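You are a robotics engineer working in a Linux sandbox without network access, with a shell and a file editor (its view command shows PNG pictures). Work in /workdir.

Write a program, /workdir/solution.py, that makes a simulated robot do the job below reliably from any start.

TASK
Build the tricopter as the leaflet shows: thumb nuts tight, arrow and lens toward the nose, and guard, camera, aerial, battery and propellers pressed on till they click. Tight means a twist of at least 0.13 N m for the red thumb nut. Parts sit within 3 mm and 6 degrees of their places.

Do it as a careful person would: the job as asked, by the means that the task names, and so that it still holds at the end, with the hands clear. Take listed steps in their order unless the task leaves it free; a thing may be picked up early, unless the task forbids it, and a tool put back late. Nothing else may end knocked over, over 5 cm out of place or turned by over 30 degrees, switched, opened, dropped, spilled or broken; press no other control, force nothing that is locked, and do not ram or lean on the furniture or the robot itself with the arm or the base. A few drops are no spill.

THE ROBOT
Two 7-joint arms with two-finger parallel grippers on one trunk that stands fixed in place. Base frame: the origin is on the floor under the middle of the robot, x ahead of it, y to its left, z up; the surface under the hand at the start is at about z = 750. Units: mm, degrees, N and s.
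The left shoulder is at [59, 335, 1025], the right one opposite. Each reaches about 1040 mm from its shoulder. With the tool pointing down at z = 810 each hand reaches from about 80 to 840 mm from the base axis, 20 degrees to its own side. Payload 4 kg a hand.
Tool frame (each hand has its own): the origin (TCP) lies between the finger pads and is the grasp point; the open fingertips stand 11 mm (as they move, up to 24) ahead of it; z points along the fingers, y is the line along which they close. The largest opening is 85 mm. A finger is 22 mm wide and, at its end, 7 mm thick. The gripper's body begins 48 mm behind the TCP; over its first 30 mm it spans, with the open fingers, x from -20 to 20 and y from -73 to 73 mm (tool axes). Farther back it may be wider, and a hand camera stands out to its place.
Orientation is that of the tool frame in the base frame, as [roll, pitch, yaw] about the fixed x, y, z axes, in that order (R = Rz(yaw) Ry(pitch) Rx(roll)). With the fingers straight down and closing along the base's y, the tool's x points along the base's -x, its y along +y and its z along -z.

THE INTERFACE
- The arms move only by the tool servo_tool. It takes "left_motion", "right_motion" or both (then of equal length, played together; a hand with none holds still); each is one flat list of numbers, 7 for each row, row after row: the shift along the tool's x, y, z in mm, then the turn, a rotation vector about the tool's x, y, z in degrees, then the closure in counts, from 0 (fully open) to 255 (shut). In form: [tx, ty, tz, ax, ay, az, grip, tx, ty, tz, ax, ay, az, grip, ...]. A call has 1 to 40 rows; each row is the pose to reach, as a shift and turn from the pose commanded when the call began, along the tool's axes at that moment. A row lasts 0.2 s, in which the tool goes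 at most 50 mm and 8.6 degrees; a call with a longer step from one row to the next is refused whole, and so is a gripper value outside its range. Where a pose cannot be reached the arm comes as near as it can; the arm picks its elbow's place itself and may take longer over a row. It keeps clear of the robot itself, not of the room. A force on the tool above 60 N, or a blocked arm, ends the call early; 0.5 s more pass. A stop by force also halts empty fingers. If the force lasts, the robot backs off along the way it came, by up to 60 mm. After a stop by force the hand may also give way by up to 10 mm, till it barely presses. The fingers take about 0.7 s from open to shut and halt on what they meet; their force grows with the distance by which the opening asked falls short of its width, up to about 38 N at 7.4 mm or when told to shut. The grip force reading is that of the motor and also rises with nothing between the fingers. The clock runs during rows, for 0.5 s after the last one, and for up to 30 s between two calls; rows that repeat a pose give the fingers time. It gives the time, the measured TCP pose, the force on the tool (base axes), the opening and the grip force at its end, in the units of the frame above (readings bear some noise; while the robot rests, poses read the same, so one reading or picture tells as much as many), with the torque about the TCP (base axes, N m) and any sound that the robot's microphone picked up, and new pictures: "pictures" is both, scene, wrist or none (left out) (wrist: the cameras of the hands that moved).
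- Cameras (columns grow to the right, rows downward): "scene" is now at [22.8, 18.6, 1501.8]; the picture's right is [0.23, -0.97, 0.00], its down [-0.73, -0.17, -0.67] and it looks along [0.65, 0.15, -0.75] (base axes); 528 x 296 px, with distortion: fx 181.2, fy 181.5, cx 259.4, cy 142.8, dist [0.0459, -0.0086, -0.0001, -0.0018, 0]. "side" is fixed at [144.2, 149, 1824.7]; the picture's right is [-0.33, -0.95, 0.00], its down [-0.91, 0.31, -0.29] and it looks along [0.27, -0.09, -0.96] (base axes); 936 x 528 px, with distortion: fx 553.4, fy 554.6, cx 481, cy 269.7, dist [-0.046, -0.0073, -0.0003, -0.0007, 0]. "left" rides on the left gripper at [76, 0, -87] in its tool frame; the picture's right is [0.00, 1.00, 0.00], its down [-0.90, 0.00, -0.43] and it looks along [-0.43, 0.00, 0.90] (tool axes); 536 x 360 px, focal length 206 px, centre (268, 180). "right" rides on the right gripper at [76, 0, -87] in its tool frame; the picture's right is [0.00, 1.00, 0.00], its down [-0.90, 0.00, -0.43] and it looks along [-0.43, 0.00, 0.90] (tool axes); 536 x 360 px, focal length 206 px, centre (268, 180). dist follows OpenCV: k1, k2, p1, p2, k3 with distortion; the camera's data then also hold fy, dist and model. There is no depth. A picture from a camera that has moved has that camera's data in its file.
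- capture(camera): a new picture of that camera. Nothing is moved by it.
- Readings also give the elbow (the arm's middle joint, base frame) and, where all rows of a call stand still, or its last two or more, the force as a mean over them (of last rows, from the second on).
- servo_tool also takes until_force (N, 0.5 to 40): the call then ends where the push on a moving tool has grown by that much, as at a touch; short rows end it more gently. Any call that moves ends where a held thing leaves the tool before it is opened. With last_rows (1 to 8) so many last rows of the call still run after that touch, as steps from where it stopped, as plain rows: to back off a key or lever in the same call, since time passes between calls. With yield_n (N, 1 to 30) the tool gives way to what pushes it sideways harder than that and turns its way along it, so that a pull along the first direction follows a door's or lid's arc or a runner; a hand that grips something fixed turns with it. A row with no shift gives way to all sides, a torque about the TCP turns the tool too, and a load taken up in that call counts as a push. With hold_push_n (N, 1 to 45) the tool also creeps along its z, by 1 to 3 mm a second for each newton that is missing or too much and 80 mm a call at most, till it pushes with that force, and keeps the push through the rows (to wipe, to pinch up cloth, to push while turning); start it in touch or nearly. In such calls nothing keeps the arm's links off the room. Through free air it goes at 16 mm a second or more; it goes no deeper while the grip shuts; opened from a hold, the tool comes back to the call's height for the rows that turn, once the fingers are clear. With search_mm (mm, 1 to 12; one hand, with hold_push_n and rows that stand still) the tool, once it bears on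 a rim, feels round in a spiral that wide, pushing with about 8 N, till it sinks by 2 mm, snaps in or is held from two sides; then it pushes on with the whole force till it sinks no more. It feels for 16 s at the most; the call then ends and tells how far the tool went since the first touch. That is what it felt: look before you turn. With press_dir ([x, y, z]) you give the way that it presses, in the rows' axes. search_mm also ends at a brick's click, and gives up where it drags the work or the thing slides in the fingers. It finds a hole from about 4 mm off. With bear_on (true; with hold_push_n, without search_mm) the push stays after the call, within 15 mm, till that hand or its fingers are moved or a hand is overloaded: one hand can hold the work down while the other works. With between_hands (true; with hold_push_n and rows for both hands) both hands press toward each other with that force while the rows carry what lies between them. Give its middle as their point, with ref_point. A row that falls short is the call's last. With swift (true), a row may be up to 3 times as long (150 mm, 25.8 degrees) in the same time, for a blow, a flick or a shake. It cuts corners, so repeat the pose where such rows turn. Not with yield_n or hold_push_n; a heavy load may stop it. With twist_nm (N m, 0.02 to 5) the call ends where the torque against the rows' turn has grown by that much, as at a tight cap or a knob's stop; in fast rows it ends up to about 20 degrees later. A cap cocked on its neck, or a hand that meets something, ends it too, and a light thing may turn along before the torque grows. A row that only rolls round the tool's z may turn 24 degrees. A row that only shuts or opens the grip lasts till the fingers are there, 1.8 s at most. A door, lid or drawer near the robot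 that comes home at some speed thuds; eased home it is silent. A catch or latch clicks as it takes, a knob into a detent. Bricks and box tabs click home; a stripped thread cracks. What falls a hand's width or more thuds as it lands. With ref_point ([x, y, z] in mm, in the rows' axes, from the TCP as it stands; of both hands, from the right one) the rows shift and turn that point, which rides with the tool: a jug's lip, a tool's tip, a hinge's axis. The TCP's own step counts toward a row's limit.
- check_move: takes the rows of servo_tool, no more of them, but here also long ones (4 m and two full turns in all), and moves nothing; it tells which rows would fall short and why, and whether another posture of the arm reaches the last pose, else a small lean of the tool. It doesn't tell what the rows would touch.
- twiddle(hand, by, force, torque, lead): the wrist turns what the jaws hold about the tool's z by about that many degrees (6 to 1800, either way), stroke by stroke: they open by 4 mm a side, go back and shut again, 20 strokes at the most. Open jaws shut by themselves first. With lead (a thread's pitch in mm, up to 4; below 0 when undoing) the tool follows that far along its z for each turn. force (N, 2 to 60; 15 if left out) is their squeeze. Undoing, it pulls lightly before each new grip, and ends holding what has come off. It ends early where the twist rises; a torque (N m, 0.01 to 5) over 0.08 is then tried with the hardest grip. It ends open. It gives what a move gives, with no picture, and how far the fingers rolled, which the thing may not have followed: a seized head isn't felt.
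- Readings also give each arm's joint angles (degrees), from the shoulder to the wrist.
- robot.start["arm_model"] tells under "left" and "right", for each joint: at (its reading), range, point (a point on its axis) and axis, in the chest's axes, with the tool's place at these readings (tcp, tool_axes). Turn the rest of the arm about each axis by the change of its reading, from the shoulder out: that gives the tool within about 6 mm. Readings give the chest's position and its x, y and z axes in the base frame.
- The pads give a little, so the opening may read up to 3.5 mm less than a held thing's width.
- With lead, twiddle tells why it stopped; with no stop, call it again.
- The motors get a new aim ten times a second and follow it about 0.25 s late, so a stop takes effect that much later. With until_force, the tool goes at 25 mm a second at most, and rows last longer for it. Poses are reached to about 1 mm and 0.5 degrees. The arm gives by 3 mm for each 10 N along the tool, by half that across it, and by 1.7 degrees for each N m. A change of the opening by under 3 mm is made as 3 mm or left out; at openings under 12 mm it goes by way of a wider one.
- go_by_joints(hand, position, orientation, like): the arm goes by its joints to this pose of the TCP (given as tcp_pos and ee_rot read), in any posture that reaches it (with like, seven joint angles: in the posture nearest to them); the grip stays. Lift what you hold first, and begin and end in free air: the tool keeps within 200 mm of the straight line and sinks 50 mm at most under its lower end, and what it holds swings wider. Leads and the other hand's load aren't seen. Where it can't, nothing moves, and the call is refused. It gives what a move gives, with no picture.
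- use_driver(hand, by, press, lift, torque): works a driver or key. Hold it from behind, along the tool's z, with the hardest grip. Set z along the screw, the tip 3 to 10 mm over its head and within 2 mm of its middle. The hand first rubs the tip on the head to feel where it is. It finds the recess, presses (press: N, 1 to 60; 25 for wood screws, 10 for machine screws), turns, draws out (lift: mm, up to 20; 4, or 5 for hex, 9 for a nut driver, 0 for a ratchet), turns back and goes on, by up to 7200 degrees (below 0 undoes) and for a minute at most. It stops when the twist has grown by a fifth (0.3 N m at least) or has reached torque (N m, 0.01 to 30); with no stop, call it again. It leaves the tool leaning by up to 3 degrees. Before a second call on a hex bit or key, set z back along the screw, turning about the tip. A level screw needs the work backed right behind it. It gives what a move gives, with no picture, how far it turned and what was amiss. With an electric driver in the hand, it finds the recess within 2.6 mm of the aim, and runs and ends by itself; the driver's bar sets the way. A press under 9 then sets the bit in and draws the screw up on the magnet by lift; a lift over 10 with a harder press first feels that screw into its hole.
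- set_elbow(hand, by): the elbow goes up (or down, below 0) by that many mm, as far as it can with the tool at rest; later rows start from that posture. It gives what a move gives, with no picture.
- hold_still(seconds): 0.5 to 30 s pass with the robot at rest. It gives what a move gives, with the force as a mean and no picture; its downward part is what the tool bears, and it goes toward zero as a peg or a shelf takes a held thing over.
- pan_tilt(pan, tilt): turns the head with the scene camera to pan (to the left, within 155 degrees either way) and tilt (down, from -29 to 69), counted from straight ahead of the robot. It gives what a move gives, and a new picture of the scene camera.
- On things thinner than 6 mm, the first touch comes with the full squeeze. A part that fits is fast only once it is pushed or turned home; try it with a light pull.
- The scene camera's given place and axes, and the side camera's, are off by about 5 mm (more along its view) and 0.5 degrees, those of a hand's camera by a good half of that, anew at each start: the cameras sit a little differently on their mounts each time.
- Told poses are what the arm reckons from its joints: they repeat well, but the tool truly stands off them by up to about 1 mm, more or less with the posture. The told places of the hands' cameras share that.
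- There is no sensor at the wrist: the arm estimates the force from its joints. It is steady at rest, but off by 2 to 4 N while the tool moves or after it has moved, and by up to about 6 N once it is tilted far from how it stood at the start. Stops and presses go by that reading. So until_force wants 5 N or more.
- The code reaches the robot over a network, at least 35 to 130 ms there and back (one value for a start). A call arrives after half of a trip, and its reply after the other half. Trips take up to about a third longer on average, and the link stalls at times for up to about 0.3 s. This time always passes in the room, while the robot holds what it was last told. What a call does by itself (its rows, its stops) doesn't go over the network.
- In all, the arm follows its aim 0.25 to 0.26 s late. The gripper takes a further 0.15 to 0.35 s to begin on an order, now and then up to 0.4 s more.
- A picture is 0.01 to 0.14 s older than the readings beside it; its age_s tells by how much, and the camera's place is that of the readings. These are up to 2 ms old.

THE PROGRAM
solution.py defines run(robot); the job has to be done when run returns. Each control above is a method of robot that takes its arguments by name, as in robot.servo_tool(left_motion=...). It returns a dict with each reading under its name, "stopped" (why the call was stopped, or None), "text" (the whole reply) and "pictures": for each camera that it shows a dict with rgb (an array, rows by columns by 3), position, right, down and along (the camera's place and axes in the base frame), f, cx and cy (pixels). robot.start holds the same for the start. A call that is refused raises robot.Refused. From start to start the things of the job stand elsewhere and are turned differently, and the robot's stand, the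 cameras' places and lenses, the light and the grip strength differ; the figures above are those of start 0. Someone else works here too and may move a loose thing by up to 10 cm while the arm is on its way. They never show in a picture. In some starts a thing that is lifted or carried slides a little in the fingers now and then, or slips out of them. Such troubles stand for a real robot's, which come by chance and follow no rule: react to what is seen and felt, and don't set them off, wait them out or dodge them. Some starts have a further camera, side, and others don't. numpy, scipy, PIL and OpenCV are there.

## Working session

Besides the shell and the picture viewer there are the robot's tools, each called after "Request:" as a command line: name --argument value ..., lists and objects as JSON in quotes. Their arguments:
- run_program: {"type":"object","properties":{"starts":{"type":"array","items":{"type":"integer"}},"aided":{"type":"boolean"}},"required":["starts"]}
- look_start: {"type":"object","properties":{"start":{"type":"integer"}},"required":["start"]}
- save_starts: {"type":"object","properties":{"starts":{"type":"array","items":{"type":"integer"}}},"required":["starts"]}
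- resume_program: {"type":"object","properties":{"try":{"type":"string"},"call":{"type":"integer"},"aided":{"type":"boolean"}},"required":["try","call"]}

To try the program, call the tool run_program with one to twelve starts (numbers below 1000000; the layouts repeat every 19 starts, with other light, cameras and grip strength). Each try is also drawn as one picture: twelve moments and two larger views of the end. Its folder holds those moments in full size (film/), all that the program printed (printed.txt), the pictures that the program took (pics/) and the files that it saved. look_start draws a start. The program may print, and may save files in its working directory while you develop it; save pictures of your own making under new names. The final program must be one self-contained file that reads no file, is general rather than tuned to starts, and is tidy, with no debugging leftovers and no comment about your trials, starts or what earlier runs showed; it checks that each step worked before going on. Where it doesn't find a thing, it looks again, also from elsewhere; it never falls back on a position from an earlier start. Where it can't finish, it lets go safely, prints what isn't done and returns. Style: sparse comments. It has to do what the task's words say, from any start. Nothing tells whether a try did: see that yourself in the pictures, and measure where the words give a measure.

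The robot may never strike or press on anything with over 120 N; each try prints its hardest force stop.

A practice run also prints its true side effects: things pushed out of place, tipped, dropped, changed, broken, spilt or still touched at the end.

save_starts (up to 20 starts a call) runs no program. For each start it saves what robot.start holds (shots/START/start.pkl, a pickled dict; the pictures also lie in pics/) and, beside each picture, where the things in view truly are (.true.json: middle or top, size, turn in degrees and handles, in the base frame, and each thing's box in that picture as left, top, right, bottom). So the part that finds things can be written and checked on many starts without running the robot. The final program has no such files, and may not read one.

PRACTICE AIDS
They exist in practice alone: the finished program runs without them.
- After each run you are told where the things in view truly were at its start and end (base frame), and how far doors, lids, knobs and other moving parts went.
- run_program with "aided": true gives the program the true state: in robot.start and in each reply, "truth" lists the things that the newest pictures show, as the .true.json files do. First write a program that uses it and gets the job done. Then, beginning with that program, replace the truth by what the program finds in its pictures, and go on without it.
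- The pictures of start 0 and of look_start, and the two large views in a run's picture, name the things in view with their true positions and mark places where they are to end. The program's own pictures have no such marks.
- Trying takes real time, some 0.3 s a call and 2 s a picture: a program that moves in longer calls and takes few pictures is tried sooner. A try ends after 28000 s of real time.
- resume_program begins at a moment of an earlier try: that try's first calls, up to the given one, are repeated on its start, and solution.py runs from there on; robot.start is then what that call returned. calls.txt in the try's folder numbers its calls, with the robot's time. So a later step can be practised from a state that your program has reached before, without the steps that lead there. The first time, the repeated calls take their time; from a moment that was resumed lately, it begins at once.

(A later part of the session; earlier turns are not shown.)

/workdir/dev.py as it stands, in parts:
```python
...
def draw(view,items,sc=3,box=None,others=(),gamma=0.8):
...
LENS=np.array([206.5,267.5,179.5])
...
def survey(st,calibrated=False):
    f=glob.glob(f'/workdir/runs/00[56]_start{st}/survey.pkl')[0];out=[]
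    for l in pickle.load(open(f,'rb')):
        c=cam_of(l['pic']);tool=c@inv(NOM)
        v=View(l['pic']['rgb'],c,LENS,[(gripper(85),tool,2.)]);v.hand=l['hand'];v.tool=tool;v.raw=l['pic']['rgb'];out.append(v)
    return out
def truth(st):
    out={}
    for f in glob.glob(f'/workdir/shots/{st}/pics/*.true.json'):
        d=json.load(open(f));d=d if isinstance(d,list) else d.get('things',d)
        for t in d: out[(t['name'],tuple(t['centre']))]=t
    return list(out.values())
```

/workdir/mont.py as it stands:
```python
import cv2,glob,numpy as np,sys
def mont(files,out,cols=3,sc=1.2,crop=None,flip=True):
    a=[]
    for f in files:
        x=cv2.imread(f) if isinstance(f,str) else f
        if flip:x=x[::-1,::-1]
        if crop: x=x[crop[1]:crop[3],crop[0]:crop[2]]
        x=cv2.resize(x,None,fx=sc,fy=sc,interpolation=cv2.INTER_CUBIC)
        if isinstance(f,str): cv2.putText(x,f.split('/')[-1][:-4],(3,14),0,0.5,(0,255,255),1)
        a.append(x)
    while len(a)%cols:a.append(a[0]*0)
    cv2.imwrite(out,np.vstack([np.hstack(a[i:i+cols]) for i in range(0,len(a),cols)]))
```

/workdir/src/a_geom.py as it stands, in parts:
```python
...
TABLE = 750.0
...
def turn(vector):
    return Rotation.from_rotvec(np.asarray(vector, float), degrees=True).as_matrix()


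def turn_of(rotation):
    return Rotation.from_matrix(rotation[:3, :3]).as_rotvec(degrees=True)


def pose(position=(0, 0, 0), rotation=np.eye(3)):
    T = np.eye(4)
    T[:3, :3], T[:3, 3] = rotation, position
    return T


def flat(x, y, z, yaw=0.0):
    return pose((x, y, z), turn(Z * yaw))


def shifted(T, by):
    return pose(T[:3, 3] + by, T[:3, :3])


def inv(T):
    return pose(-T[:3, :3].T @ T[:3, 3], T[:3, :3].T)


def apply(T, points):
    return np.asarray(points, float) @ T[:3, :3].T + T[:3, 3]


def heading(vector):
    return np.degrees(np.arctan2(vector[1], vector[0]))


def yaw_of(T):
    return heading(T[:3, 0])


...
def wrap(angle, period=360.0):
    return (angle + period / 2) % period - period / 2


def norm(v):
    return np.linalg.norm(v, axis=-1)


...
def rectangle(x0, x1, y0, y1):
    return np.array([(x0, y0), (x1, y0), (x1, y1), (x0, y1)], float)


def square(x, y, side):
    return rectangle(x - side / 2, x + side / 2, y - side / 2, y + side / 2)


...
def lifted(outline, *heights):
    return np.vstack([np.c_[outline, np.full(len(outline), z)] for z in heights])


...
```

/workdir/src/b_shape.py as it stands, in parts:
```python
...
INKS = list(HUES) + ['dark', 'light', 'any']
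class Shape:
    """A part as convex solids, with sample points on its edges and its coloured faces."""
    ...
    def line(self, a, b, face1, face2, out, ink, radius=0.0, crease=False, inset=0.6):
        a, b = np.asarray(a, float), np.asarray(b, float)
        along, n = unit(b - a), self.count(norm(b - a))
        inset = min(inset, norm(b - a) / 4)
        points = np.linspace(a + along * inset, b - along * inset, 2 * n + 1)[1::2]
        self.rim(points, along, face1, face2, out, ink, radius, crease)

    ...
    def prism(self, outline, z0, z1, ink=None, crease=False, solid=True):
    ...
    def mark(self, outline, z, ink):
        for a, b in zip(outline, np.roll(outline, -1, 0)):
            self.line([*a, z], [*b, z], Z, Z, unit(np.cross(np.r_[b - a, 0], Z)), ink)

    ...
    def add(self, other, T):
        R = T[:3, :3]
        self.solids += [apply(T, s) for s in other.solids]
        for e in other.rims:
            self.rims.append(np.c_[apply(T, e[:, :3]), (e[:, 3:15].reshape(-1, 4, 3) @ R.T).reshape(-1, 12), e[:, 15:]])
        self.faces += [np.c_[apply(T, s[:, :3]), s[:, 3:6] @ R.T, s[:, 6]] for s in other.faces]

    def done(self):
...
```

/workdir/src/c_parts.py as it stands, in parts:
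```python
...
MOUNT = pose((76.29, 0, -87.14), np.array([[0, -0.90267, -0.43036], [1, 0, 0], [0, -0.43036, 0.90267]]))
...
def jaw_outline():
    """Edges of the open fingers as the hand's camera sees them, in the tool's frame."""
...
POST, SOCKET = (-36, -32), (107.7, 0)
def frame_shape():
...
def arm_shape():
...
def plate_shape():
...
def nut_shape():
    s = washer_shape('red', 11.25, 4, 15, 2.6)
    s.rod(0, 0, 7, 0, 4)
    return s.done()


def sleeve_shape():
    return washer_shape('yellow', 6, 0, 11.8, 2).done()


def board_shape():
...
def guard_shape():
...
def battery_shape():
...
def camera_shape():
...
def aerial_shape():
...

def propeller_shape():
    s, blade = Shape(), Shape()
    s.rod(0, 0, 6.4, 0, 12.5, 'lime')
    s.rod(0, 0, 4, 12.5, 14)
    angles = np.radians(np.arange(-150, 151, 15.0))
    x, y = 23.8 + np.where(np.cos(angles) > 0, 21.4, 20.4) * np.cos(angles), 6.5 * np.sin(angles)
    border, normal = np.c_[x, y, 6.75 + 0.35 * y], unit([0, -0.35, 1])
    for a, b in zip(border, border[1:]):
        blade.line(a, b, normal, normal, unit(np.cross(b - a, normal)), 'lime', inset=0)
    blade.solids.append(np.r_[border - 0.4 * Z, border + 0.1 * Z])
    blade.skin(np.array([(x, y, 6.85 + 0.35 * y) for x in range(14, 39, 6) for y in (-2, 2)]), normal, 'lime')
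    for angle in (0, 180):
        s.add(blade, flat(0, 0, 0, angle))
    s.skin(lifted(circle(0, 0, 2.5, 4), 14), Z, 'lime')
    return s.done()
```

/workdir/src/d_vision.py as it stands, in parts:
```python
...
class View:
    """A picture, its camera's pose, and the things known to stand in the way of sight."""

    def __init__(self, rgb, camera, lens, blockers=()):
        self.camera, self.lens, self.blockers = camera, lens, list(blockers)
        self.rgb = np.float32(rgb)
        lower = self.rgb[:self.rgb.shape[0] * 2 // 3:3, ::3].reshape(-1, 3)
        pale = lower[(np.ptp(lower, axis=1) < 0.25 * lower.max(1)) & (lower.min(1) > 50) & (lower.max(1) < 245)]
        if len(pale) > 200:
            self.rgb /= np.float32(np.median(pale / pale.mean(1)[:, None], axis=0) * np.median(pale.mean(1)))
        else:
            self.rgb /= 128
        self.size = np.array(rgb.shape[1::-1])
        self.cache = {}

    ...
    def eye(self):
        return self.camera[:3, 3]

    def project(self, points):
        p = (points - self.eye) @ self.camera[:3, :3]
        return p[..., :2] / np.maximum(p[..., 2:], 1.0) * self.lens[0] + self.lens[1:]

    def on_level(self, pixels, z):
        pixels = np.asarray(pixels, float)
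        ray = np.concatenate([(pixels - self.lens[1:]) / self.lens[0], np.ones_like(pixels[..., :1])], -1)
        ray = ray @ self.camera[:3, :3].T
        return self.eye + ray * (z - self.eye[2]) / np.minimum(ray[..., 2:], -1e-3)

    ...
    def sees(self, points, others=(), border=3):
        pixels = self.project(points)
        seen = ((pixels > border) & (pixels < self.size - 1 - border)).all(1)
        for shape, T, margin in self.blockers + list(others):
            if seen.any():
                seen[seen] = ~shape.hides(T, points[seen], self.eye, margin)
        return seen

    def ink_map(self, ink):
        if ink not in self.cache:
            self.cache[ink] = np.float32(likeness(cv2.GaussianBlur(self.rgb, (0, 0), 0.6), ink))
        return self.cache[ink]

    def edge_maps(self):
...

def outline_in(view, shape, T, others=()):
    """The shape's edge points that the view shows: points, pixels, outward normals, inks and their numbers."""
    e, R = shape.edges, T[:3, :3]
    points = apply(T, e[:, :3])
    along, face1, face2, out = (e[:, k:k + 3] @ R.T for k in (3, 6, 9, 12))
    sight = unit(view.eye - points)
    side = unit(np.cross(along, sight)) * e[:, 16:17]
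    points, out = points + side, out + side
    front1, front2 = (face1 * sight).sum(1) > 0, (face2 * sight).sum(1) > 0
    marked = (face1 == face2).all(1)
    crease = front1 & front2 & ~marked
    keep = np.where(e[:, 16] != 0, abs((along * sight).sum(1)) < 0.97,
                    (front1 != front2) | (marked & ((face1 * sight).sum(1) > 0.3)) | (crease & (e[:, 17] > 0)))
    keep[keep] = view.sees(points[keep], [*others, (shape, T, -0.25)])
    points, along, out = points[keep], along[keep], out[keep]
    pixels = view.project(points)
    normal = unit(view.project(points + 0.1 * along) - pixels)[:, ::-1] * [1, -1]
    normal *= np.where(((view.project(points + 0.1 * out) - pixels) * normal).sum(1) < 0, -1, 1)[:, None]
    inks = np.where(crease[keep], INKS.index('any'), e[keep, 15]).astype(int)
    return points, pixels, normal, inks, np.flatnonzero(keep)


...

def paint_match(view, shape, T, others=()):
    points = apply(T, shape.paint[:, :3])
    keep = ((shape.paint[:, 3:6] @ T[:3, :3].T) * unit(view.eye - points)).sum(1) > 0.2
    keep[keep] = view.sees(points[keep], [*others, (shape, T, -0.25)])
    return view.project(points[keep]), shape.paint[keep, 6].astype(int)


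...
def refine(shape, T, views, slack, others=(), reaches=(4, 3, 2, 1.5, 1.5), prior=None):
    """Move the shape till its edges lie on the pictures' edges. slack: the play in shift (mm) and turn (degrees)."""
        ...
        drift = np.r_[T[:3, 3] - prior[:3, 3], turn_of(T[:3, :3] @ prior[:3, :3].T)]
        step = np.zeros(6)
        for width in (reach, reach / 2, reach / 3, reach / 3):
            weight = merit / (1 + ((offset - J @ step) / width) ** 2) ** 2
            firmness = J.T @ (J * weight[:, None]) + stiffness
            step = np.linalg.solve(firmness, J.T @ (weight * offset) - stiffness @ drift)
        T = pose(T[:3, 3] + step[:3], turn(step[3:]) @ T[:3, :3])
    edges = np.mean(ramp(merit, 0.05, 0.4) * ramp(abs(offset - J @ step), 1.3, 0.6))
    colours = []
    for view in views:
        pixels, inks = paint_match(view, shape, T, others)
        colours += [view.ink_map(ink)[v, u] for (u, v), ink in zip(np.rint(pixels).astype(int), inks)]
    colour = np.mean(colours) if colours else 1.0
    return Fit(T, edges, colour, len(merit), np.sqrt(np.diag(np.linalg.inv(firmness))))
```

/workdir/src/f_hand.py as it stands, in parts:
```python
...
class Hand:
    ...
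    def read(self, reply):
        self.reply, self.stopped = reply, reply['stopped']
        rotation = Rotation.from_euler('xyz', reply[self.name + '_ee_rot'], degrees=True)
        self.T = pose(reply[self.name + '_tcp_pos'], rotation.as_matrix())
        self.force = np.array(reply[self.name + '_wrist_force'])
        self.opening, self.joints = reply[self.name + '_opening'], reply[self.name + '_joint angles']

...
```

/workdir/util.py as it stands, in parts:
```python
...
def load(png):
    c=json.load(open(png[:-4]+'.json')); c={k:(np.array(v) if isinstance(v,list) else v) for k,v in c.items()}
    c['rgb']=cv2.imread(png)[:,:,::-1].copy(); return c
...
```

View /tmp/a.png

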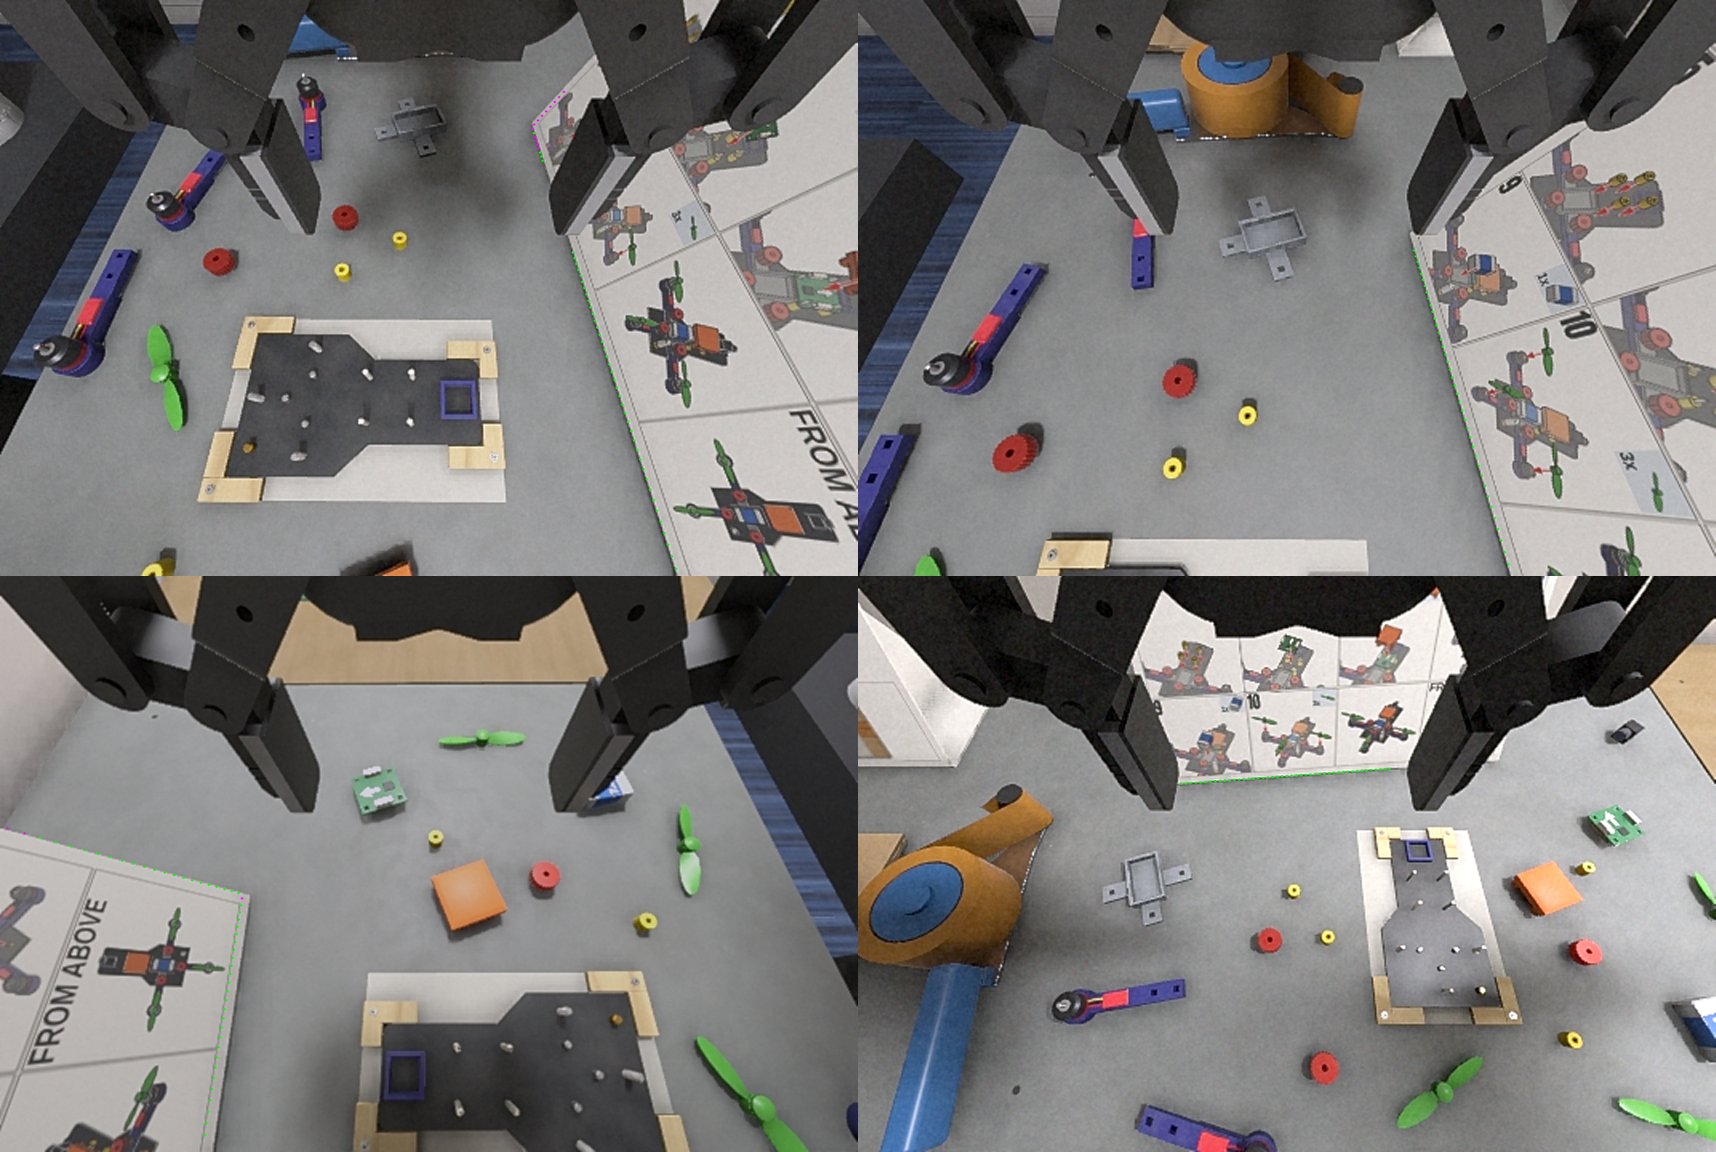

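```bash
cd /workdir && cat >> src/c_parts.py <<'EOF'


def leaflet_shape():
    s, card = Shape(6.0), Shape(6.0)
    card.mark(rectangle(0, 300, -211, 211), 0, 'any')
    card.solids = [lifted(rectangle(up, up + 20, -213, 213), -4, 0) for up in range(0, 300, 20)]
    s.add(card, pose((0, 0, 2), turn(Y * -62)))
    return s.done()


def block_shape():
    s = Shape()
    s.prism(square(0, 0, 32), 0, 10)
    return s.done()


UPRIGHT, ON_END, ON_SIDE, OVER = np.eye(3), turn(Y * 90), turn(X * 90), turn(Y * 180)


class Kind:
    """A sort of part. spot: the ink, place and size of the patch that it is found by; period: the turn after
    which it looks the same (0 if round); rests: the ways it lies, each with the height that it lies at."""

    def __init__(self, name, shape, count, spot, period, rests=((UPRIGHT, 0),)):
        self.name, self.shape, self.count, self.period = name, shape, count, period
        self.ink, self.anchor, self.blur = INKS.index(spot[0]), np.array(spot[1], float), spot[2]
        self.rests = []
        for rotation, height in rests:
            x, y, _ = rotation @ self.anchor
            self.rests.append(pose((-x, -y, height - (shape.corners @ rotation[2]).min()), rotation))


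FRAME = Kind('frame', frame_shape(), 1, ('navy', (*SOCKET, 9), 9), 360)
ARM = Kind('motor arm', arm_shape(), 3, ('red', (69.6, 0, 14), 5), 360)
PLATE = Kind('clamp plate', plate_shape(), 1, ('any', (0, 0, 6), 14), 360)
NUT = Kind('thumb nut', nut_shape(), 3, ('red', (0, 0, 12), 6), 0)
SLEEVE = Kind('sleeve', sleeve_shape(), 4, ('yellow', (0, 0, 8), 3.5), 0)
BOARD = Kind('board', board_shape(), 1, ('green', (0, 0, 2), 11), 360, ((UPRIGHT, 10), (UPRIGHT, 0)))
GUARD = Kind('guard', guard_shape(), 1, ('orange', (0, 0, 17), 12), 90)
AERIAL = Kind('aerial', aerial_shape(), 1, ('brass', (0, 0, 4.3), 3), 0, ((ON_END, 0),))
CAMERA = Kind('camera', camera_shape(), 1, ('dark', (2, 0, 13), 6), 360)
BATTERY = Kind('battery', battery_shape(), 1, ('blue', (0, 0, 15), 8), 180)
PROPELLER = Kind('propeller', propeller_shape(), 3, ('lime', (0, 0, 8), 14), 180)
KINDS = (ARM, GUARD, BOARD, PROPELLER, BATTERY, NUT, SLEEVE, AERIAL, CAMERA, PLATE)
LEAFLET, BLOCK = leaflet_shape(), block_shape()
EOF
cat > src/e_search.py <<'EOF'


# ---------------------------------------------------------------- finding

LYING = (6, 6, 0.6, 0.3, 0.3, 10)


def calibrate(views):
    """The camera's true place on the hand, from views (in the tool's frame) of the open fingers."""
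    outline = jaw_outline()
    fits = [refine(outline, pose((x, y, 0)), views, (3, 3, 3, 0.4, 0.4, 0.4), reaches=(10, 7, 5, 3, 2, 1.5, 1.5),
                   prior=np.eye(4)) for x in (-3, 0, 3) for y in (-3, 0, 3)]
    best = max(fits, key=lambda fit: fit.score)
    return inv(best.T) @ MOUNT if best.score > 0.3 else None


def grid(xs, ys):
    return np.stack([*np.meshgrid(xs, ys, indexing='ij'), np.zeros((len(xs), len(ys)))], -1)


def lookup(image, pixels, *layer):
    u, v = np.rint(np.moveaxis(pixels, -1, 0)).astype(int)
    return image[(*layer, np.clip(v, 0, image.shape[-2] - 1), np.clip(u, 0, image.shape[-1] - 1))]


def agreement(view, shape, T, shifts, others=()):
    """How well the picture shows the shape at T, for each of the shifts."""
    points, _, normal, _, _ = outline_in(view, shape, T, others, 150)
    if len(points) < 10:
        return np.zeros(len(shifts))
    layer = np.rint(np.arctan2(normal[:, 1], normal[:, 0]) * 8 / np.pi).astype(int) % 8
    edges = lookup(view.edge_maps(), view.project(points + shifts[:, None]), layer).mean(1)
    points, inks = paint_in(view, shape, T, others)
    colours = [lookup(view.ink_map(ink), view.project(points[inks == ink] + shifts[:, None])).mean(1)
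               for ink in np.unique(inks)]
    return (edges + 0.1) * (0.2 + np.mean(colours or [0.5], axis=0))


def scan(view, shape, poses, span, others=(), keep=2):
    """The few best places near the given poses, to start a fit from."""
    step = max(1.0, norm(view.eye - poses[0][:3, 3]) / view.lens[0] * 1.2)
    steps = np.arange(-np.ceil(span / step), np.ceil(span / step) + 1) * step
    shifts, found = grid(steps, steps).reshape(-1, 3), []
    for T in poses:
        scores = agreement(view, shape, T, shifts, others)
        found.append((scores.max(), shifted(T, shifts[scores.argmax()])))
    chosen = []
    for _, T in sorted(found, key=lambda item: -item[0]):
        if len(chosen) < keep and all(norm(turn_of(inv(T) @ U)) > 20 or abs(T[2, 3] - U[2, 3]) > 5 for U in chosen):
            chosen.append(T)
    return chosen


def spots(view, kind, centre, radius, others):
    """Places where the kind's ink gathers, the clearest first."""
    steps = np.arange(-radius - 20, radius + 20, 2.0)
    points = grid(steps, steps) + [*centre[:2], view.table + kind.anchor[2]]
    pixels = np.float32(view.project(points))
    ink = view.ink_map(kind.ink) * view.mask(others)
    if INKS[kind.ink] == 'any':
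        ink = ink * view.edge_maps().max(0)
    top = cv2.remap(ink, pixels, None, cv2.INTER_LINEAR)
    near, wide = (cv2.GaussianBlur(top, (0, 0), kind.blur * k) for k in (0.5, 1.5))
    response = near - wide
    peaks = response == cv2.dilate(response, np.ones((2 * int(kind.blur) + 1,) * 2))
    peaks &= (response > 0.08) & (norm(points[..., :2] - centre[:2]) < radius)
    return points[peaks][np.argsort(-response[peaks])]


def search(view, kind, centre, radius, others, most):
    """Fits of the kind in one view, within the radius round the centre."""
    fits = []
    for spot in spots(view, kind, centre, radius, others)[:most]:
        poses = []
        for rest in kind.rests:
            period = kind.period if rest[2, 2] ** 2 > 0.9 else 360
            step = np.clip(300 / kind.shape.radius, 3, 15)
            yaws = np.arange(-21, 22, step) if kind is FRAME else np.arange(0, period or 1, step)
            level = view.on_level(view.project(spot), view.table + apply(rest, kind.anchor)[2])
            poses += [flat(*level[:2], view.table, yaw) @ rest for yaw in yaws]
        starts = scan(view, kind.shape, poses, 3 + kind.blur, others)
        fits.append(max((refine(kind.shape, T, [view], LYING, others) for T in starts), key=lambda fit: fit.score))
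    return fits


def find_leaflet(views, frame):
    """The leaflet stands beyond the nose: first its foot line is found, then its two sides."""

    def best(bases, shifts):
        scores = [sum(agreement(view, LEAFLET, T, shifts @ T[:3, :3].T) for view in views) for T in bases]
        i, k = np.unravel_index(np.argmax(scores), np.shape(scores))
        return bases[i] @ pose(shifts[k])

    T = best([frame @ flat(260, 0, 0, yaw) for yaw in range(-16, 17)],
             grid(np.arange(-90, 90, 2.0), np.arange(-120, 121, 40.0)).reshape(-1, 3))
    for span in (200, 40):
        T = best([T @ flat(0, 0, 0, yaw) for yaw in (-0.7, 0, 0.7)],
                 grid(np.arange(-4, 5, 2.0), np.arange(-span, span + 1, 2.0)).reshape(-1, 3))
    return refine(LEAFLET, T, views, (5, 5, 0.5, 0.1, 2, 1))
EOF
python - <<'EOF'
p='/workdir/src/d_vision.py';s=open(p).read()
s=s.replace('''    def __init__(self, rgb, camera, lens, blockers=()):
        self.camera, self.lens, self.blockers = camera, lens, list(blockers)''','''    def __init__(self, rgb, camera, lens, blockers=(), table=TABLE):
        self.camera, self.lens, self.blockers, self.table = camera, lens, list(blockers), table''')
s=s.replace('''    def ink_map(self, ink):''','''    def mask(self, others=()):
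        """1 where nothing known is in the way."""
        mask = np.ones(self.rgb.shape[:2], np.uint8)
        for shape, T, _ in self.blockers + list(others):
            for solid in shape.solids:
                pixels = np.clip(self.project(apply(T, solid)), -4000, 4000)
                cv2.fillConvexPoly(mask, cv2.convexHull(np.int32(np.rint(pixels))), 0)
        return cv2.erode(mask, np.ones((5, 5)))

    def ink_map(self, ink):''')
s=s.replace('''def outline_in(view, shape, T, others=()):''','''def outline_in(view, shape, T, others=(), most=1000):''')
s=s.replace('''    keep[keep] = view.sees(points[keep], [*others, (shape, T, -0.25)])
    points, along, out''','''    keep[keep] = np.arange(keep.sum()) % (1 + keep.sum() // most) == 0
    keep[keep] = view.sees(points[keep], [*others, (shape, T, -0.25)])
    points, along, out''')
s=s.replace('def paint_match(','def paint_in(').replace("return view.project(points[keep]), shape.paint[keep, 6].astype(int)","return points[keep], shape.paint[keep, 6].astype(int)")
s=s.replace('''    colours = []
    for view in views:
        pixels, inks = paint_match(view, shape, T, others)
        colours += [view.ink_map(ink)[v, u] for (u, v), ink in zip(np.rint(pixels).astype(int), inks)]
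    colour = np.mean(colours) if colours else 1.0
''','''    colours = []
    for view in views:
        points, inks = paint_in(view, shape, T, others)
        colours += [lookup(view.ink_map(ink), view.project(points[inks == ink])).mean() for ink in np.unique(inks)]
    colour = np.mean(colours) if colours else 1.0
''')
open(p,'w').write(s)
EOF
cat > t4.py <<'EOF'
exec(open('dev.py').read())
out={}
for st in range(19):
    t0=time.time();V=survey(st);M={}
    for h in('left','right'):
        M[h]=calibrate([View(v.raw,MOUNT,LENS) for v in V if v.hand==h])
    for v in V: v.camera=v.tool@M[v.hand]
    t1=time.time();c=np.array([600,0,750.])
    fs=[[f for f in search(v,FRAME,c,220,(),6)] for v in (V[0],V[3])]
    best=[max(f,key=lambda f:f.score) for f in fs];t2=time.time()
    F=max(best,key=lambda f:f.score)
    for v in V:v.blockers.append((FRAME.shape,F.T,2.))
    L=find_leaflet(V,F.T);t3=time.time()
    print(st,[np.sort([round(f.score,2) for f in x])[::-1][:2] for x in fs],best[0].T[:3,3],best[1].T[:3,3]-best[0].T[:3,3],[round(yaw_of(b.T),1) for b in best],'leaf',round(L.score,2),L.T[:3,3]-F.T[:3,3],turn_of(L.T),np.round([t1-t0,t2-t1,t3-t2],1))
    out[st]=(M,F.T,L.T)
pickle.dump(out,open('sv.pkl','wb'))
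EOF
python t4.py
```

```text
0 [array([0.97, 0.07]), array([0.92, 0.04])] [501.47  30.3  750.54] [-0.28 -0.02 -0.3 ] [np.float64(0.1), np.float64(0.1)] leaf 0.9 [220.86  85.18  -0.06] [0.13 1.6  5.43] [1.  1.  0.6]
1 [array([0.98, 0.13]), array([0.93])] [501.27  30.07 750.18] [-0.06 -0.53 -0.8 ] [np.float64(-0.1), np.float64(0.1)] leaf 0.91 [269.83   9.15   0.26] [-0.05  1.42 -1.73] [0.8 0.8 0.5]
2 [array([0.95, 0.12]), array([0.75, 0.09])] [551.03  80.09 750.14] [ 0.05  0.42 -0.12] [np.float64(-0.0), np.float64(0.0)] leaf 0.93 [243.85 -46.09  -0.12] [-0.05  1.36 -1.67] [0.8 1.  0.5]
3 [array([0.98, 0.12]), array([0.84, 0.09])] [550.99  81.25 750.23] [-0.04 -0.28  0.02] [np.float64(0.3), np.float64(0.0)] leaf 0.97 [241.69  37.58  -0.2 ] [ 0.06 -0.55 -3.89] [0.9 1.2 0.6]
4 [array([0.95, 0.13]), array([0.72, 0.14])] [550.91  79.67 750.09] [-0.04  0.15 -0.04] [np.float64(0.2), np.float64(-0.1)] leaf 0.96 [252.83   1.03  -0.16] [-0.05 -0.3   3.42] [0.8 1.2 0.5]
5 [array([0.9]), array([0.93])] [601.82  81.91 749.77] [-0.7  -0.02  0.33] [np.float64(-0.1), np.float64(0.1)] leaf 0.86 [255.44 -76.22   0.11] [ 0.01 -0.13  2.2 ] [0.8 0.5 0.4]
6 [array([0.76, 0.1 ]), array([0.86, 0.14])] [550.25 -19.6  750.11] [ 0.49 -0.34 -0.07] [np.float64(0.2), np.float64(-0.0)] leaf 0.97 [240.32  -9.48   0.05] [ 0.02  0.13 -8.37] [0.8 1.  0.4]
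7 [array([0.93, 0.06]), array([0.73, 0.12])] [550.13  80.15 749.64] [1.09 0.19 0.5 ] [np.float64(0.2), np.float64(-0.0)] leaf 0.81 [251.27  38.16  -0.17] [-0.1   0.64 -3.94] [0.8 0.7 0.5]
8 [array([0.95, 0.13]), array([0.72])] [551.71  80.01 750.24] [-0.17  0.17 -0.15] [np.float64(-0.0), np.float64(-0.2)] leaf 0.96 [265.85 -53.87  -0.35] [ 0.02 -0.22  2.44] [0.8 0.6 0.5]
9 [array([0.95, 0.1 ]), array([0.9 , 0.12])] [550.45  30.24 750.24] [-0.54 -0.26 -0.34] [np.float64(0.2), np.float64(0.2)] leaf 0.91 [252.77 -77.63   0.01] [0.12 1.6  6.34] [0.8 1.  0.4]
10 [array([0.87, 0.1 ]), array([0.89])] [499.81 -19.95 750.89] [ 0.78 -0.28 -0.83] [np.float64(0.2), np.float64(-0.1)] leaf 0.97 [257.4   89.62   0.26] [0.05 0.55 3.47] [0.8 0.7 0.5]
11 [array([0.96, 0.1 ]), array([0.68, 0.05])] [550.8   80.14 750.47] [ 0.14 -0.22 -0.41] [np.float64(0.1), np.float64(-0.1)] leaf 0.94 [263.77 -39.2    0.13] [ 0.07 -0.    0.11] [0.8 0.7 0.5]
12 [array([0.92, 0.08]), array([0.88])] [550.53  30.46 749.94] [0.91 0.39 0.09] [np.float64(0.1), np.float64(0.0)] leaf 0.88 [213.15  44.93   0.26] [0.06 0.39 8.77] [0.8 0.9 0.5]
13 [array([0.91, 0.11]), array([0.08])] [549.79 128.65 750.08] [ -69.4  -147.87   -0.09] [np.float64(0.1), np.float64(15.5)] leaf 1.0 [258.64  83.54  -0.8 ] [0.01 1.79 3.77] [0.8 0.8 0.4]
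14 [array([0.62, 0.11]), array([0.43, 0.13])] [551.22 -68.69 750.19] [-0.34 -1.25 -0.4 ] [np.float64(-0.2), np.float64(0.2)] leaf 0.85 [235.75  19.68   0.42] [ 0.02  1.06 -2.43] [0.8 1.4 0.5]
15 [array([0.98]), array([0.88])] [600.99  79.29 750.28] [ 0.37  1.04 -0.16] [np.float64(-0.1), np.float64(-0.0)] leaf 0.89 [236.9   39.94  -0.09] [0.07 2.64 1.39] [0.8 0.5 0.4]
16 [array([0.98, 0.11]), array([0.96, 0.07])] [500.27  30.91 750.19] [-0.01 -0.61 -0.49] [np.float64(0.2), np.float64(-0.1)] leaf 1.0 [242.19 -21.36  -0.16] [0.02 0.91 2.88] [0.8 1.2 0.4]
17 [array([0.45, 0.08]), array([0.76, 0.09])] [553.67 -20.57 750.25] [-1.85  1.05 -0.33] [np.float64(0.2), np.float64(-0.0)] leaf 0.76 [249.09 -71.72  -0.04] [ 0.01 -0.93  0.8 ] [0.8 0.9 0.5]
18 [array([0.7 , 0.12]), array([0.55, 0.2 ])] [500.9  -68.74 750.13] [-0.07 -0.72 -0.32] [np.float64(0.2), np.float64(0.2)] leaf 0.98 [260.56 -40.84   0.28] [ 0.06  1.02 -0.51] [0.8 1.2 0.5]
```

```bash
cd /workdir && cat >> dev.py <<'EOF'
def survey2(st):
    M,F,L=pickle.load(open('/workdir/sv.pkl','rb'))[st];V=survey(st)
    for v in V: v.camera=v.tool@M[v.hand]
    return V,F,L
TN={'motor arm':'motor arm','clamp plate':'clamp plate','thumb nut':'red thumb nut','sleeve':'damper sleeve','board':'flight board','guard':'board guard','aerial':'stub aerial','camera':'small camera','battery':'flight battery','propeller':'green propeller'}
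EOF
cat > t5.py <<'EOF'
exec(open('dev.py').read())
res={}
for st in map(int,sys.argv[2:]):
    V,F,L=survey2(st);tr=truth(st);t0=time.time()
    others=[(FRAME.shape,F,1.),(LEAFLET,L,1.)];line=[]
    for kind in KINDS:
        c=[]
        for i,v in enumerate(V):
            c+=[(f,i) for f in search(v,kind,np.array([600,v.tool[1,3],750.]),330,others,kind.count+2)]
        c.sort(key=lambda x:-x[0].score);groups=[]
        for f,i in c:
            p=apply(f.T,kind.shape.centre)
            for g in groups:
                if norm(g[0]-p)<12:g[1].append(round(float(f.score),2));break
            else:groups.append((p,[round(float(f.score),2)],f))
        good=[];bad=[]
        for p,sc,f in groups:
            d=[norm(p[:2]-t['centre'][:2]) for t in tr if t['name']==TN[kind.name]]
            if kind is PROPELLER: (good if len(good)<3 else bad).append(sc[0])
            elif d and min(d)<5:
                t=[t for t in tr if t['name']==TN[kind.name]][np.argmin(d)]
                hd=heading(f.T[:3,2]) if kind is AERIAL else yaw_of(f.T)-(0 if kind is ARM else 90)
                e=abs(wrap(hd-t['yaw'],kind.period or 360)) if kind.period or kind is AERIAL else 0
                good.append(sc[0])
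                if e>5 or min(d)>2.5: line.append(f'!!{kind.name} err {min(d):.1f} {e:.0f}')
            else: bad.append(sc[0])
        line.append(f'{kind.name[-6:]} {min(good or [0])}/{max(bad or [0])}'+('' if len(good)==kind.count else f' MISSING({len(good)})'))
        for p,sc,f in groups[:kind.count]:others.append((kind.shape,f.T,1.))
        res[st,kind.name]=[(g[2].T,g[1]) for g in groups]
    print(st,'|'.join(line),round(time.time()-t0),flush=True)
pickle.dump(res,open(sys.argv[1],'wb'))
EOF
export OMP_NUM_THREADS=1; python t5.py /tmp/r1.pkl 0 1 2 3 4 5 6 7 8 9 > /tmp/o1 & python t5.py /tmp/r2.pkl 10 11 12 13 14 15 16 17 18 > /tmp/o2; wait; cat /tmp/o1 /tmp/o2
```

```text
0 or arm 0.81/0.15|guard 0.79/0.33|board 0.61/0.14|peller 0.74/0.18|attery 0.88/0.56|mb nut 0.84/0|sleeve 0.84/0.38|aerial 0.83/0.61|camera 0.79/0.55| plate 0.93/0.36 28
1 or arm 0.83/0.15|guard 0.81/0.38|board 0.68/0.64|peller 0.75/0.22|attery 0.8/0.41|mb nut 0.91/0|sleeve 0.85/0.35|aerial 0.7/0.6|camera 0.72/0.92| plate 0.87/0.42 25
2 or arm 0.82/0.12|guard 0.81/0.34|board 0.81/0.15|peller 0.77/0|attery 0.95/0.5|mb nut 0.98/0|sleeve 0.69/0.47|aerial 0.92/0.66|camera 0.82/0.97| plate 0.87/0.35 26
3 or arm 0.86/0.14|guard 0.9/0.38|board 0.78/0.13|peller 0.93/0|attery 0.86/0.55|mb nut 0.99/0.07|sleeve 0.92/0.45|aerial 0.86/0.7|camera 0/0.71 MISSING(0)| plate 0.95/0.4 29
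4 or arm 0.79/0.2|guard 0.82/0.36|board 0.85/0.12|peller 0.66/0|attery 0.88/0.52|mb nut 0.95/0|sleeve 0.75/0.34|aerial 0.81/0.55|camera 0.73/0.53| plate 0.91/0.27 35
5 !!motor arm err 2.5 0|or arm 0.69/0.08|guard 0.91/0.35|board 0.87/0.13|peller 0.84/0|attery 0.87/0.5|mb nut 0.66/0.02|sleeve 0.82/0.4|aerial 0.92/0.35|camera 0.82/0.4| plate 0.77/0.28 38
6 !!motor arm err 2.5 0|!!motor arm err 2.9 0|or arm 0.83/0.09|guard 0.86/0.31|board 0.85/0.11|peller 0.75/0.16|attery 0.88/0.53|!!thumb nut err 2.6 0|mb nut 0.66/0.03|sleeve 0.96/0.41|aerial 0.86/0.44|camera 0.84/0.72| plate 0.79/0.33 34
7 !!motor arm err 2.9 0|or arm 0.7/0.12|guard 0.76/0.35|board 0.53/0.13|peller 0.74/0.26|attery 0.9/0.38|mb nut 0.77/0|sleeve 0.79/0.33|aerial 0.8/0.72|camera 0.69/0.63| plate 0.78/0.3 38
8 or arm 0.84/0.25|guard 0.89/0.36|board 0.93/0.13|peller 0.75/0.13|attery 0.99/0.49|mb nut 0.9/0|sleeve 0.88/0.41|aerial 0.97/0.51|camera 0.87/0.7| plate 0.91/0.36 35
9 or arm 0.75/0.13|guard 0.88/0.35|board 0.9/0.22|peller 0.8/0.21|attery 0.96/0.64|mb nut 0.89/0|sleeve 0.9/0.36|aerial 0.79/0.4|camera 0.84/0.59| plate 0.95/0.51 30
10 !!motor arm err 4.0 1|or arm 0.88/0.2|guard 0.83/0.37|board 0.9/0.18|peller 0.84/0.32|attery 0.87/0.66|mb nut 0.95/0|sleeve 0.88/0.33|aerial 0.93/0.63|camera 0.93/0.96| plate 0.9/0.61 29
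11 or arm 0.86/0.31|guard 0.69/0.33|board 0.81/0.09|peller 0.71/0|attery 0.81/0.44|mb nut 0.74/0|sleeve 0.87/0.34|aerial 0.8/0.64|!!camera err 4.3 19|camera 0.8/0.71| plate 0.89/0.37 26
12 or arm 0.77/0.11|guard 0.85/0.27|board 0.69/0.2|peller 0.68/0|attery 0.82/0.43|mb nut 0.88/0|sleeve 0.79/0.43|aerial 0.88/0.43|camera 0.76/0.66|!!clamp plate err 2.9 0| plate 0.63/0.28 28
13 or arm 0.8/0.14|guard 0.75/0.31|board 0.84/0.09|peller 0.56/0|attery 0.98/0.53|mb nut 0.93/0|!!sleeve err 2.7 0|sleeve 0.76/0.33|aerial 0.81/0.49|camera 0.74/0.74|!!clamp plate err 3.3 0| plate 0.91/0.72 31
14 or arm 0.87/0.16|guard 0.77/0.39|board 0.7/0.1|peller 0.61/0.21|attery 0.89/0.62|mb nut 0.68/0.07|sleeve 0.7/0.59|aerial 0.8/0.67|camera 0.74/0.73| plate 0.89/0.43 35
15 or arm 0.81/0.15|guard 0.85/0.37|board 0.82/0.08|peller 0.86/0.2|attery 0.81/0.43|mb nut 0.97/0|sleeve 0.89/0.41|aerial 0.88/0.55|camera 0.86/0.48| plate 0.91/0.53 36
16 !!motor arm err 2.6 0|or arm 0.82/0.16|guard 0.74/0.37|board 0.49/0.1|peller 0.7/0.18|attery 0.93/0.46|mb nut 0.83/0|sleeve 0.87/0.33|aerial 0.78/0.5|camera 0.74/0.61| plate 0.92/0.35 38
17 !!motor arm err 4.3 1|or arm 0.74/0.85 MISSING(1)|guard 0.71/0.33|board 0.7/0.08|peller 0.65/0.18|attery 0.63/0.39|!!thumb nut err 4.1 0|mb nut 0.65/0.57|sleeve 0.69/0.89 MISSING(3)|aerial 0/0.45 MISSING(0)|camera 0.63/0.67| plate 0/0.77 MISSING(0) 40
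18 or arm 0.84/0.16|guard 0.77/0.43|board 0.84/0.13|peller 0.83/0|attery 0.87/0.45|mb nut 0.89/0.04|sleeve 0.9/0.43|aerial 0.69/0.58|camera 0/0.73 MISSING(0)|!!clamp plate err 2.8 1| plate 0.7/0.36 39
```

```bash
cd /workdir && cat > t6.py <<'EOF'
exec(open('dev.py').read())
J=jaw_outline();ims=[]
for st in range(19):
    V=survey(st);d=pickle.load(open(f'shots/{st}/start.pkl','rb'))
    for h in('left','right'):
        vs=[View(v.raw,MOUNT,LENS) for v in V if v.hand==h]
        def cal(views):
            fits=[refine(J,pose((x,y,0)),views,(3,3,3,.4,.4,.4),reaches=(10,7,5,3,2,1.5,1.5),prior=np.eye(4)) for x in (-3,0,3) for y in (-3,0,3)]
            return max(fits,key=lambda f:f.score)
        f=cal(vs);g=cal([View(d['pictures'][h]['rgb'],MOUNT,LENS)])
        print(st,h,round(f.score,2),(inv(f.T)@MOUNT)[:3,3]-MOUNT[:3,3],turn_of(inv(f.T)),'|',round(g.score,2),(inv(g.T)@MOUNT)[:3,3]-MOUNT[:3,3],turn_of(inv(g.T)),d['pictures'][h]['f'])
        if st==17: ims.append(draw(vs[0],[(J,f.T)],3)[500:])
print(f.spread)
mont(ims,'/tmp/a.png',1,1)
EOF
python t6.py
```

```text
0 left 0.88 [-0.69  1.56  0.26] [-0.21  0.18 -0.22] | 0.98 [-0.61  1.56  0.37] [-0.23  0.12 -0.21] 206.5
0 right 0.99 [-1.31  1.51  0.08] [-0.17  0.13 -0.1 ] | 1.0 [-1.25  1.48  0.16] [-0.18  0.08 -0.1 ] 206.5
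1 left 0.84 [-3.05 -0.85  2.67] [0.11 0.04 0.61] | 0.91 [-2.82 -1.32  3.1 ] [-0.03 -0.15  0.43] 206.5
1 right 1.0 [-0.46  0.4  -5.59] [-0.15 -0.46  0.13] | 1.0 [-0.46  0.31 -5.57] [-0.21 -0.45  0.12] 206.5
2 left 0.9 [-0.09 -2.06 -0.52] [0.08 0.28 0.25] | 0.99 [ 0.04 -2.07 -0.41] [0.05 0.19 0.24] 206.5
2 right 1.0 [ 2.06 -0.35 -2.48] [ 0.18 -0.47  0.04] | 0.99 [ 2.06 -0.45 -2.46] [ 0.11 -0.47  0.04] 206.5
3 left 0.89 [ 4.14  1.84 -2.9 ] [-0.07 -0.03 -0.04] | 0.98 [ 4.21  1.88 -2.79] [-0.07 -0.11 -0.02] 206.5
3 right 0.99 [-0.68  1.39  4.85] [0.11 0.63 0.06] | 0.99 [-0.63  1.39  4.93] [0.1  0.55 0.06] 206.5
4 left 0.88 [ 4.37  1.95 -1.28] [-0.2  -0.11  0.17] | 1.0 [ 4.51  2.   -1.16] [-0.2  -0.17  0.19] 206.5
4 right 0.98 [-1.26 -2.49  0.34] [0.34 0.16 0.14] | 1.0 [-1.24 -2.57  0.37] [0.28 0.14 0.13] 206.5
5 left 0.85 [-0.57  0.39  1.03] [-0.15 -0.41  0.02] | 0.96 [-0.41  0.59  1.01] [ 0.05 -0.34  0.  ] 206.5
5 right 1.0 [0.44 1.02 0.85] [ 0.35 -0.18 -0.16] | 1.0 [0.4  0.96 0.82] [ 0.31 -0.14 -0.16] 206.5
6 left 0.9 [ 1.67  0.24 -0.13] [-0.09 -0.07  0.44] | 0.98 [1.84 0.12 0.  ] [-0.23 -0.11  0.44] 206.5
6 right 1.0 [1.26 0.42 0.21] [0.08 0.13 0.18] | 0.99 [1.27 0.38 0.25] [0.05 0.11 0.17] 206.5
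7 left 0.87 [ 0.62 -1.04 -1.18] [ 0.13 -0.2   0.35] | 0.98 [ 0.83 -1.02 -1.08] [ 0.12 -0.25  0.34] 206.5
7 right 1.0 [ 0.07 -0.1   1.26] [0.09 0.06 0.01] | 1.0 [ 0.08 -0.18  1.3 ] [0.03 0.03 0.01] 206.5
8 left 0.9 [-1.57 -0.26 -1.16] [-0.12 -0.03  0.02] | 1.0 [-1.49 -0.23 -1.11] [-0.14 -0.07  0.03] 206.5
8 right 1.0 [ 1.63 -1.02  0.11] [-0.03  0.18  0.04] | 1.0 [ 1.64 -1.05  0.14] [-0.06  0.16  0.05] 206.5
9 left 0.88 [ 1.26  0.99 -0.18] [-0.08 -0.2  -0.19] | 0.98 [ 1.36  1.01 -0.08] [-0.1  -0.25 -0.17] 206.5
9 right 0.96 [ 3.59 -1.58 -4.23] [0.29 0.19 0.21] | 0.99 [ 3.65 -1.65 -4.17] [0.25 0.14 0.2 ] 206.5
10 left 0.84 [-2.27 -1.69  5.5 ] [-0.17  0.07 -0.27] | 0.82 [-2.15 -0.87  5.61] [ 0.06 -0.   -0.01] 206.5
10 right 0.98 [ 0.9   0.73 -3.  ] [-0.03 -0.13 -0.2 ] | 0.96 [ 0.92  0.7  -2.98] [-0.05 -0.15 -0.2 ] 206.5
11 left 0.87 [-0.77 -0.32 -0.61] [-0.17  0.04 -0.22] | 1.0 [-0.7  -0.27 -0.53] [-0.17  0.01 -0.21] 206.5
11 right 1.0 [-1.33 -0.13  1.8 ] [ 0.2   0.04 -0.08] | 0.99 [-1.35 -0.14  1.81] [ 0.24  0.04 -0.1 ] 206.5
12 left 0.89 [ 1.55  0.13 -1.68] [ 0.07  0.23 -0.17] | 0.87 [ 1.74  0.13 -1.55] [ 0.02  0.17 -0.18] 206.5
12 right 0.99 [ 3.11 -1.51  1.87] [ 0.23  0.16 -0.11] | 1.0 [ 3.22 -1.57  1.99] [ 0.16  0.07 -0.11] 206.5
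13 left 0.89 [0.07 2.03 1.08] [-0.62 -0.1  -0.11] | 0.85 [0.06 2.11 1.14] [-0.61 -0.12 -0.07] 206.5
13 right 0.99 [-1.15 -1.09  0.48] [ 0.17 -0.03  0.13] | 1.0 [-1.16 -1.17  0.57] [ 0.12 -0.08  0.14] 206.5
14 left 0.9 [-1.05  1.33  0.55] [ 0.01 -0.28  0.16] | 0.99 [-0.99  1.32  0.6 ] [-0.01 -0.31  0.16] 206.5
14 right 1.0 [0.09 2.71 1.81] [-0.09  0.1  -0.15] | 0.98 [0.12 2.68 1.87] [-0.12  0.06 -0.15] 206.5
15 left 0.87 [ 1.21 -2.11 -2.9 ] [ 0.03 -0.1   0.28] | 0.99 [ 1.28 -2.09 -2.82] [ 0.01 -0.16  0.29] 206.5
15 right 1.0 [ 0.41  0.89 -0.77] [ 0.04 -0.09  0.06] | 1.0 [ 0.42  0.84 -0.75] [ 0.03 -0.1   0.04] 206.5
16 left 0.9 [-0.04  0.49  2.01] [ 0.04 -0.35 -0.06] | 0.99 [0.04 0.45 2.09] [ 0.01 -0.4  -0.07] 206.5
16 right 0.99 [-3.23 -1.49  1.78] [0.05 0.01 0.02] | 0.98 [-3.22 -1.58  1.83] [-0.03 -0.02  0.02] 206.5
17 left 0.51 [-4.68 -0.23  1.99] [-0.31  0.17 -0.57] | 0.99 [-4.57  0.85  8.03] [-0.24  0.17 -0.05] 206.5
17 right 0.98 [-2.25 -0.22  3.44] [ 0.17 -0.2  -0.08] | 0.97 [-2.23 -0.27  3.45] [ 0.12 -0.2  -0.07] 206.5
18 left 0.91 [ 1.23  2.47 -2.35] [-0.21 -0.13 -0.14] | 1.0 [ 1.33  2.47 -2.24] [-0.25 -0.2  -0.13] 206.5
18 right 0.98 [-0.44  0.63 -1.41] [-0.08 -0.17  0.07] | 1.0 [-0.43  0.58 -1.39] [-0.13 -0.17  0.09] 206.5
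[0.06 0.03 0.04 0.05 0.08 0.03]
```

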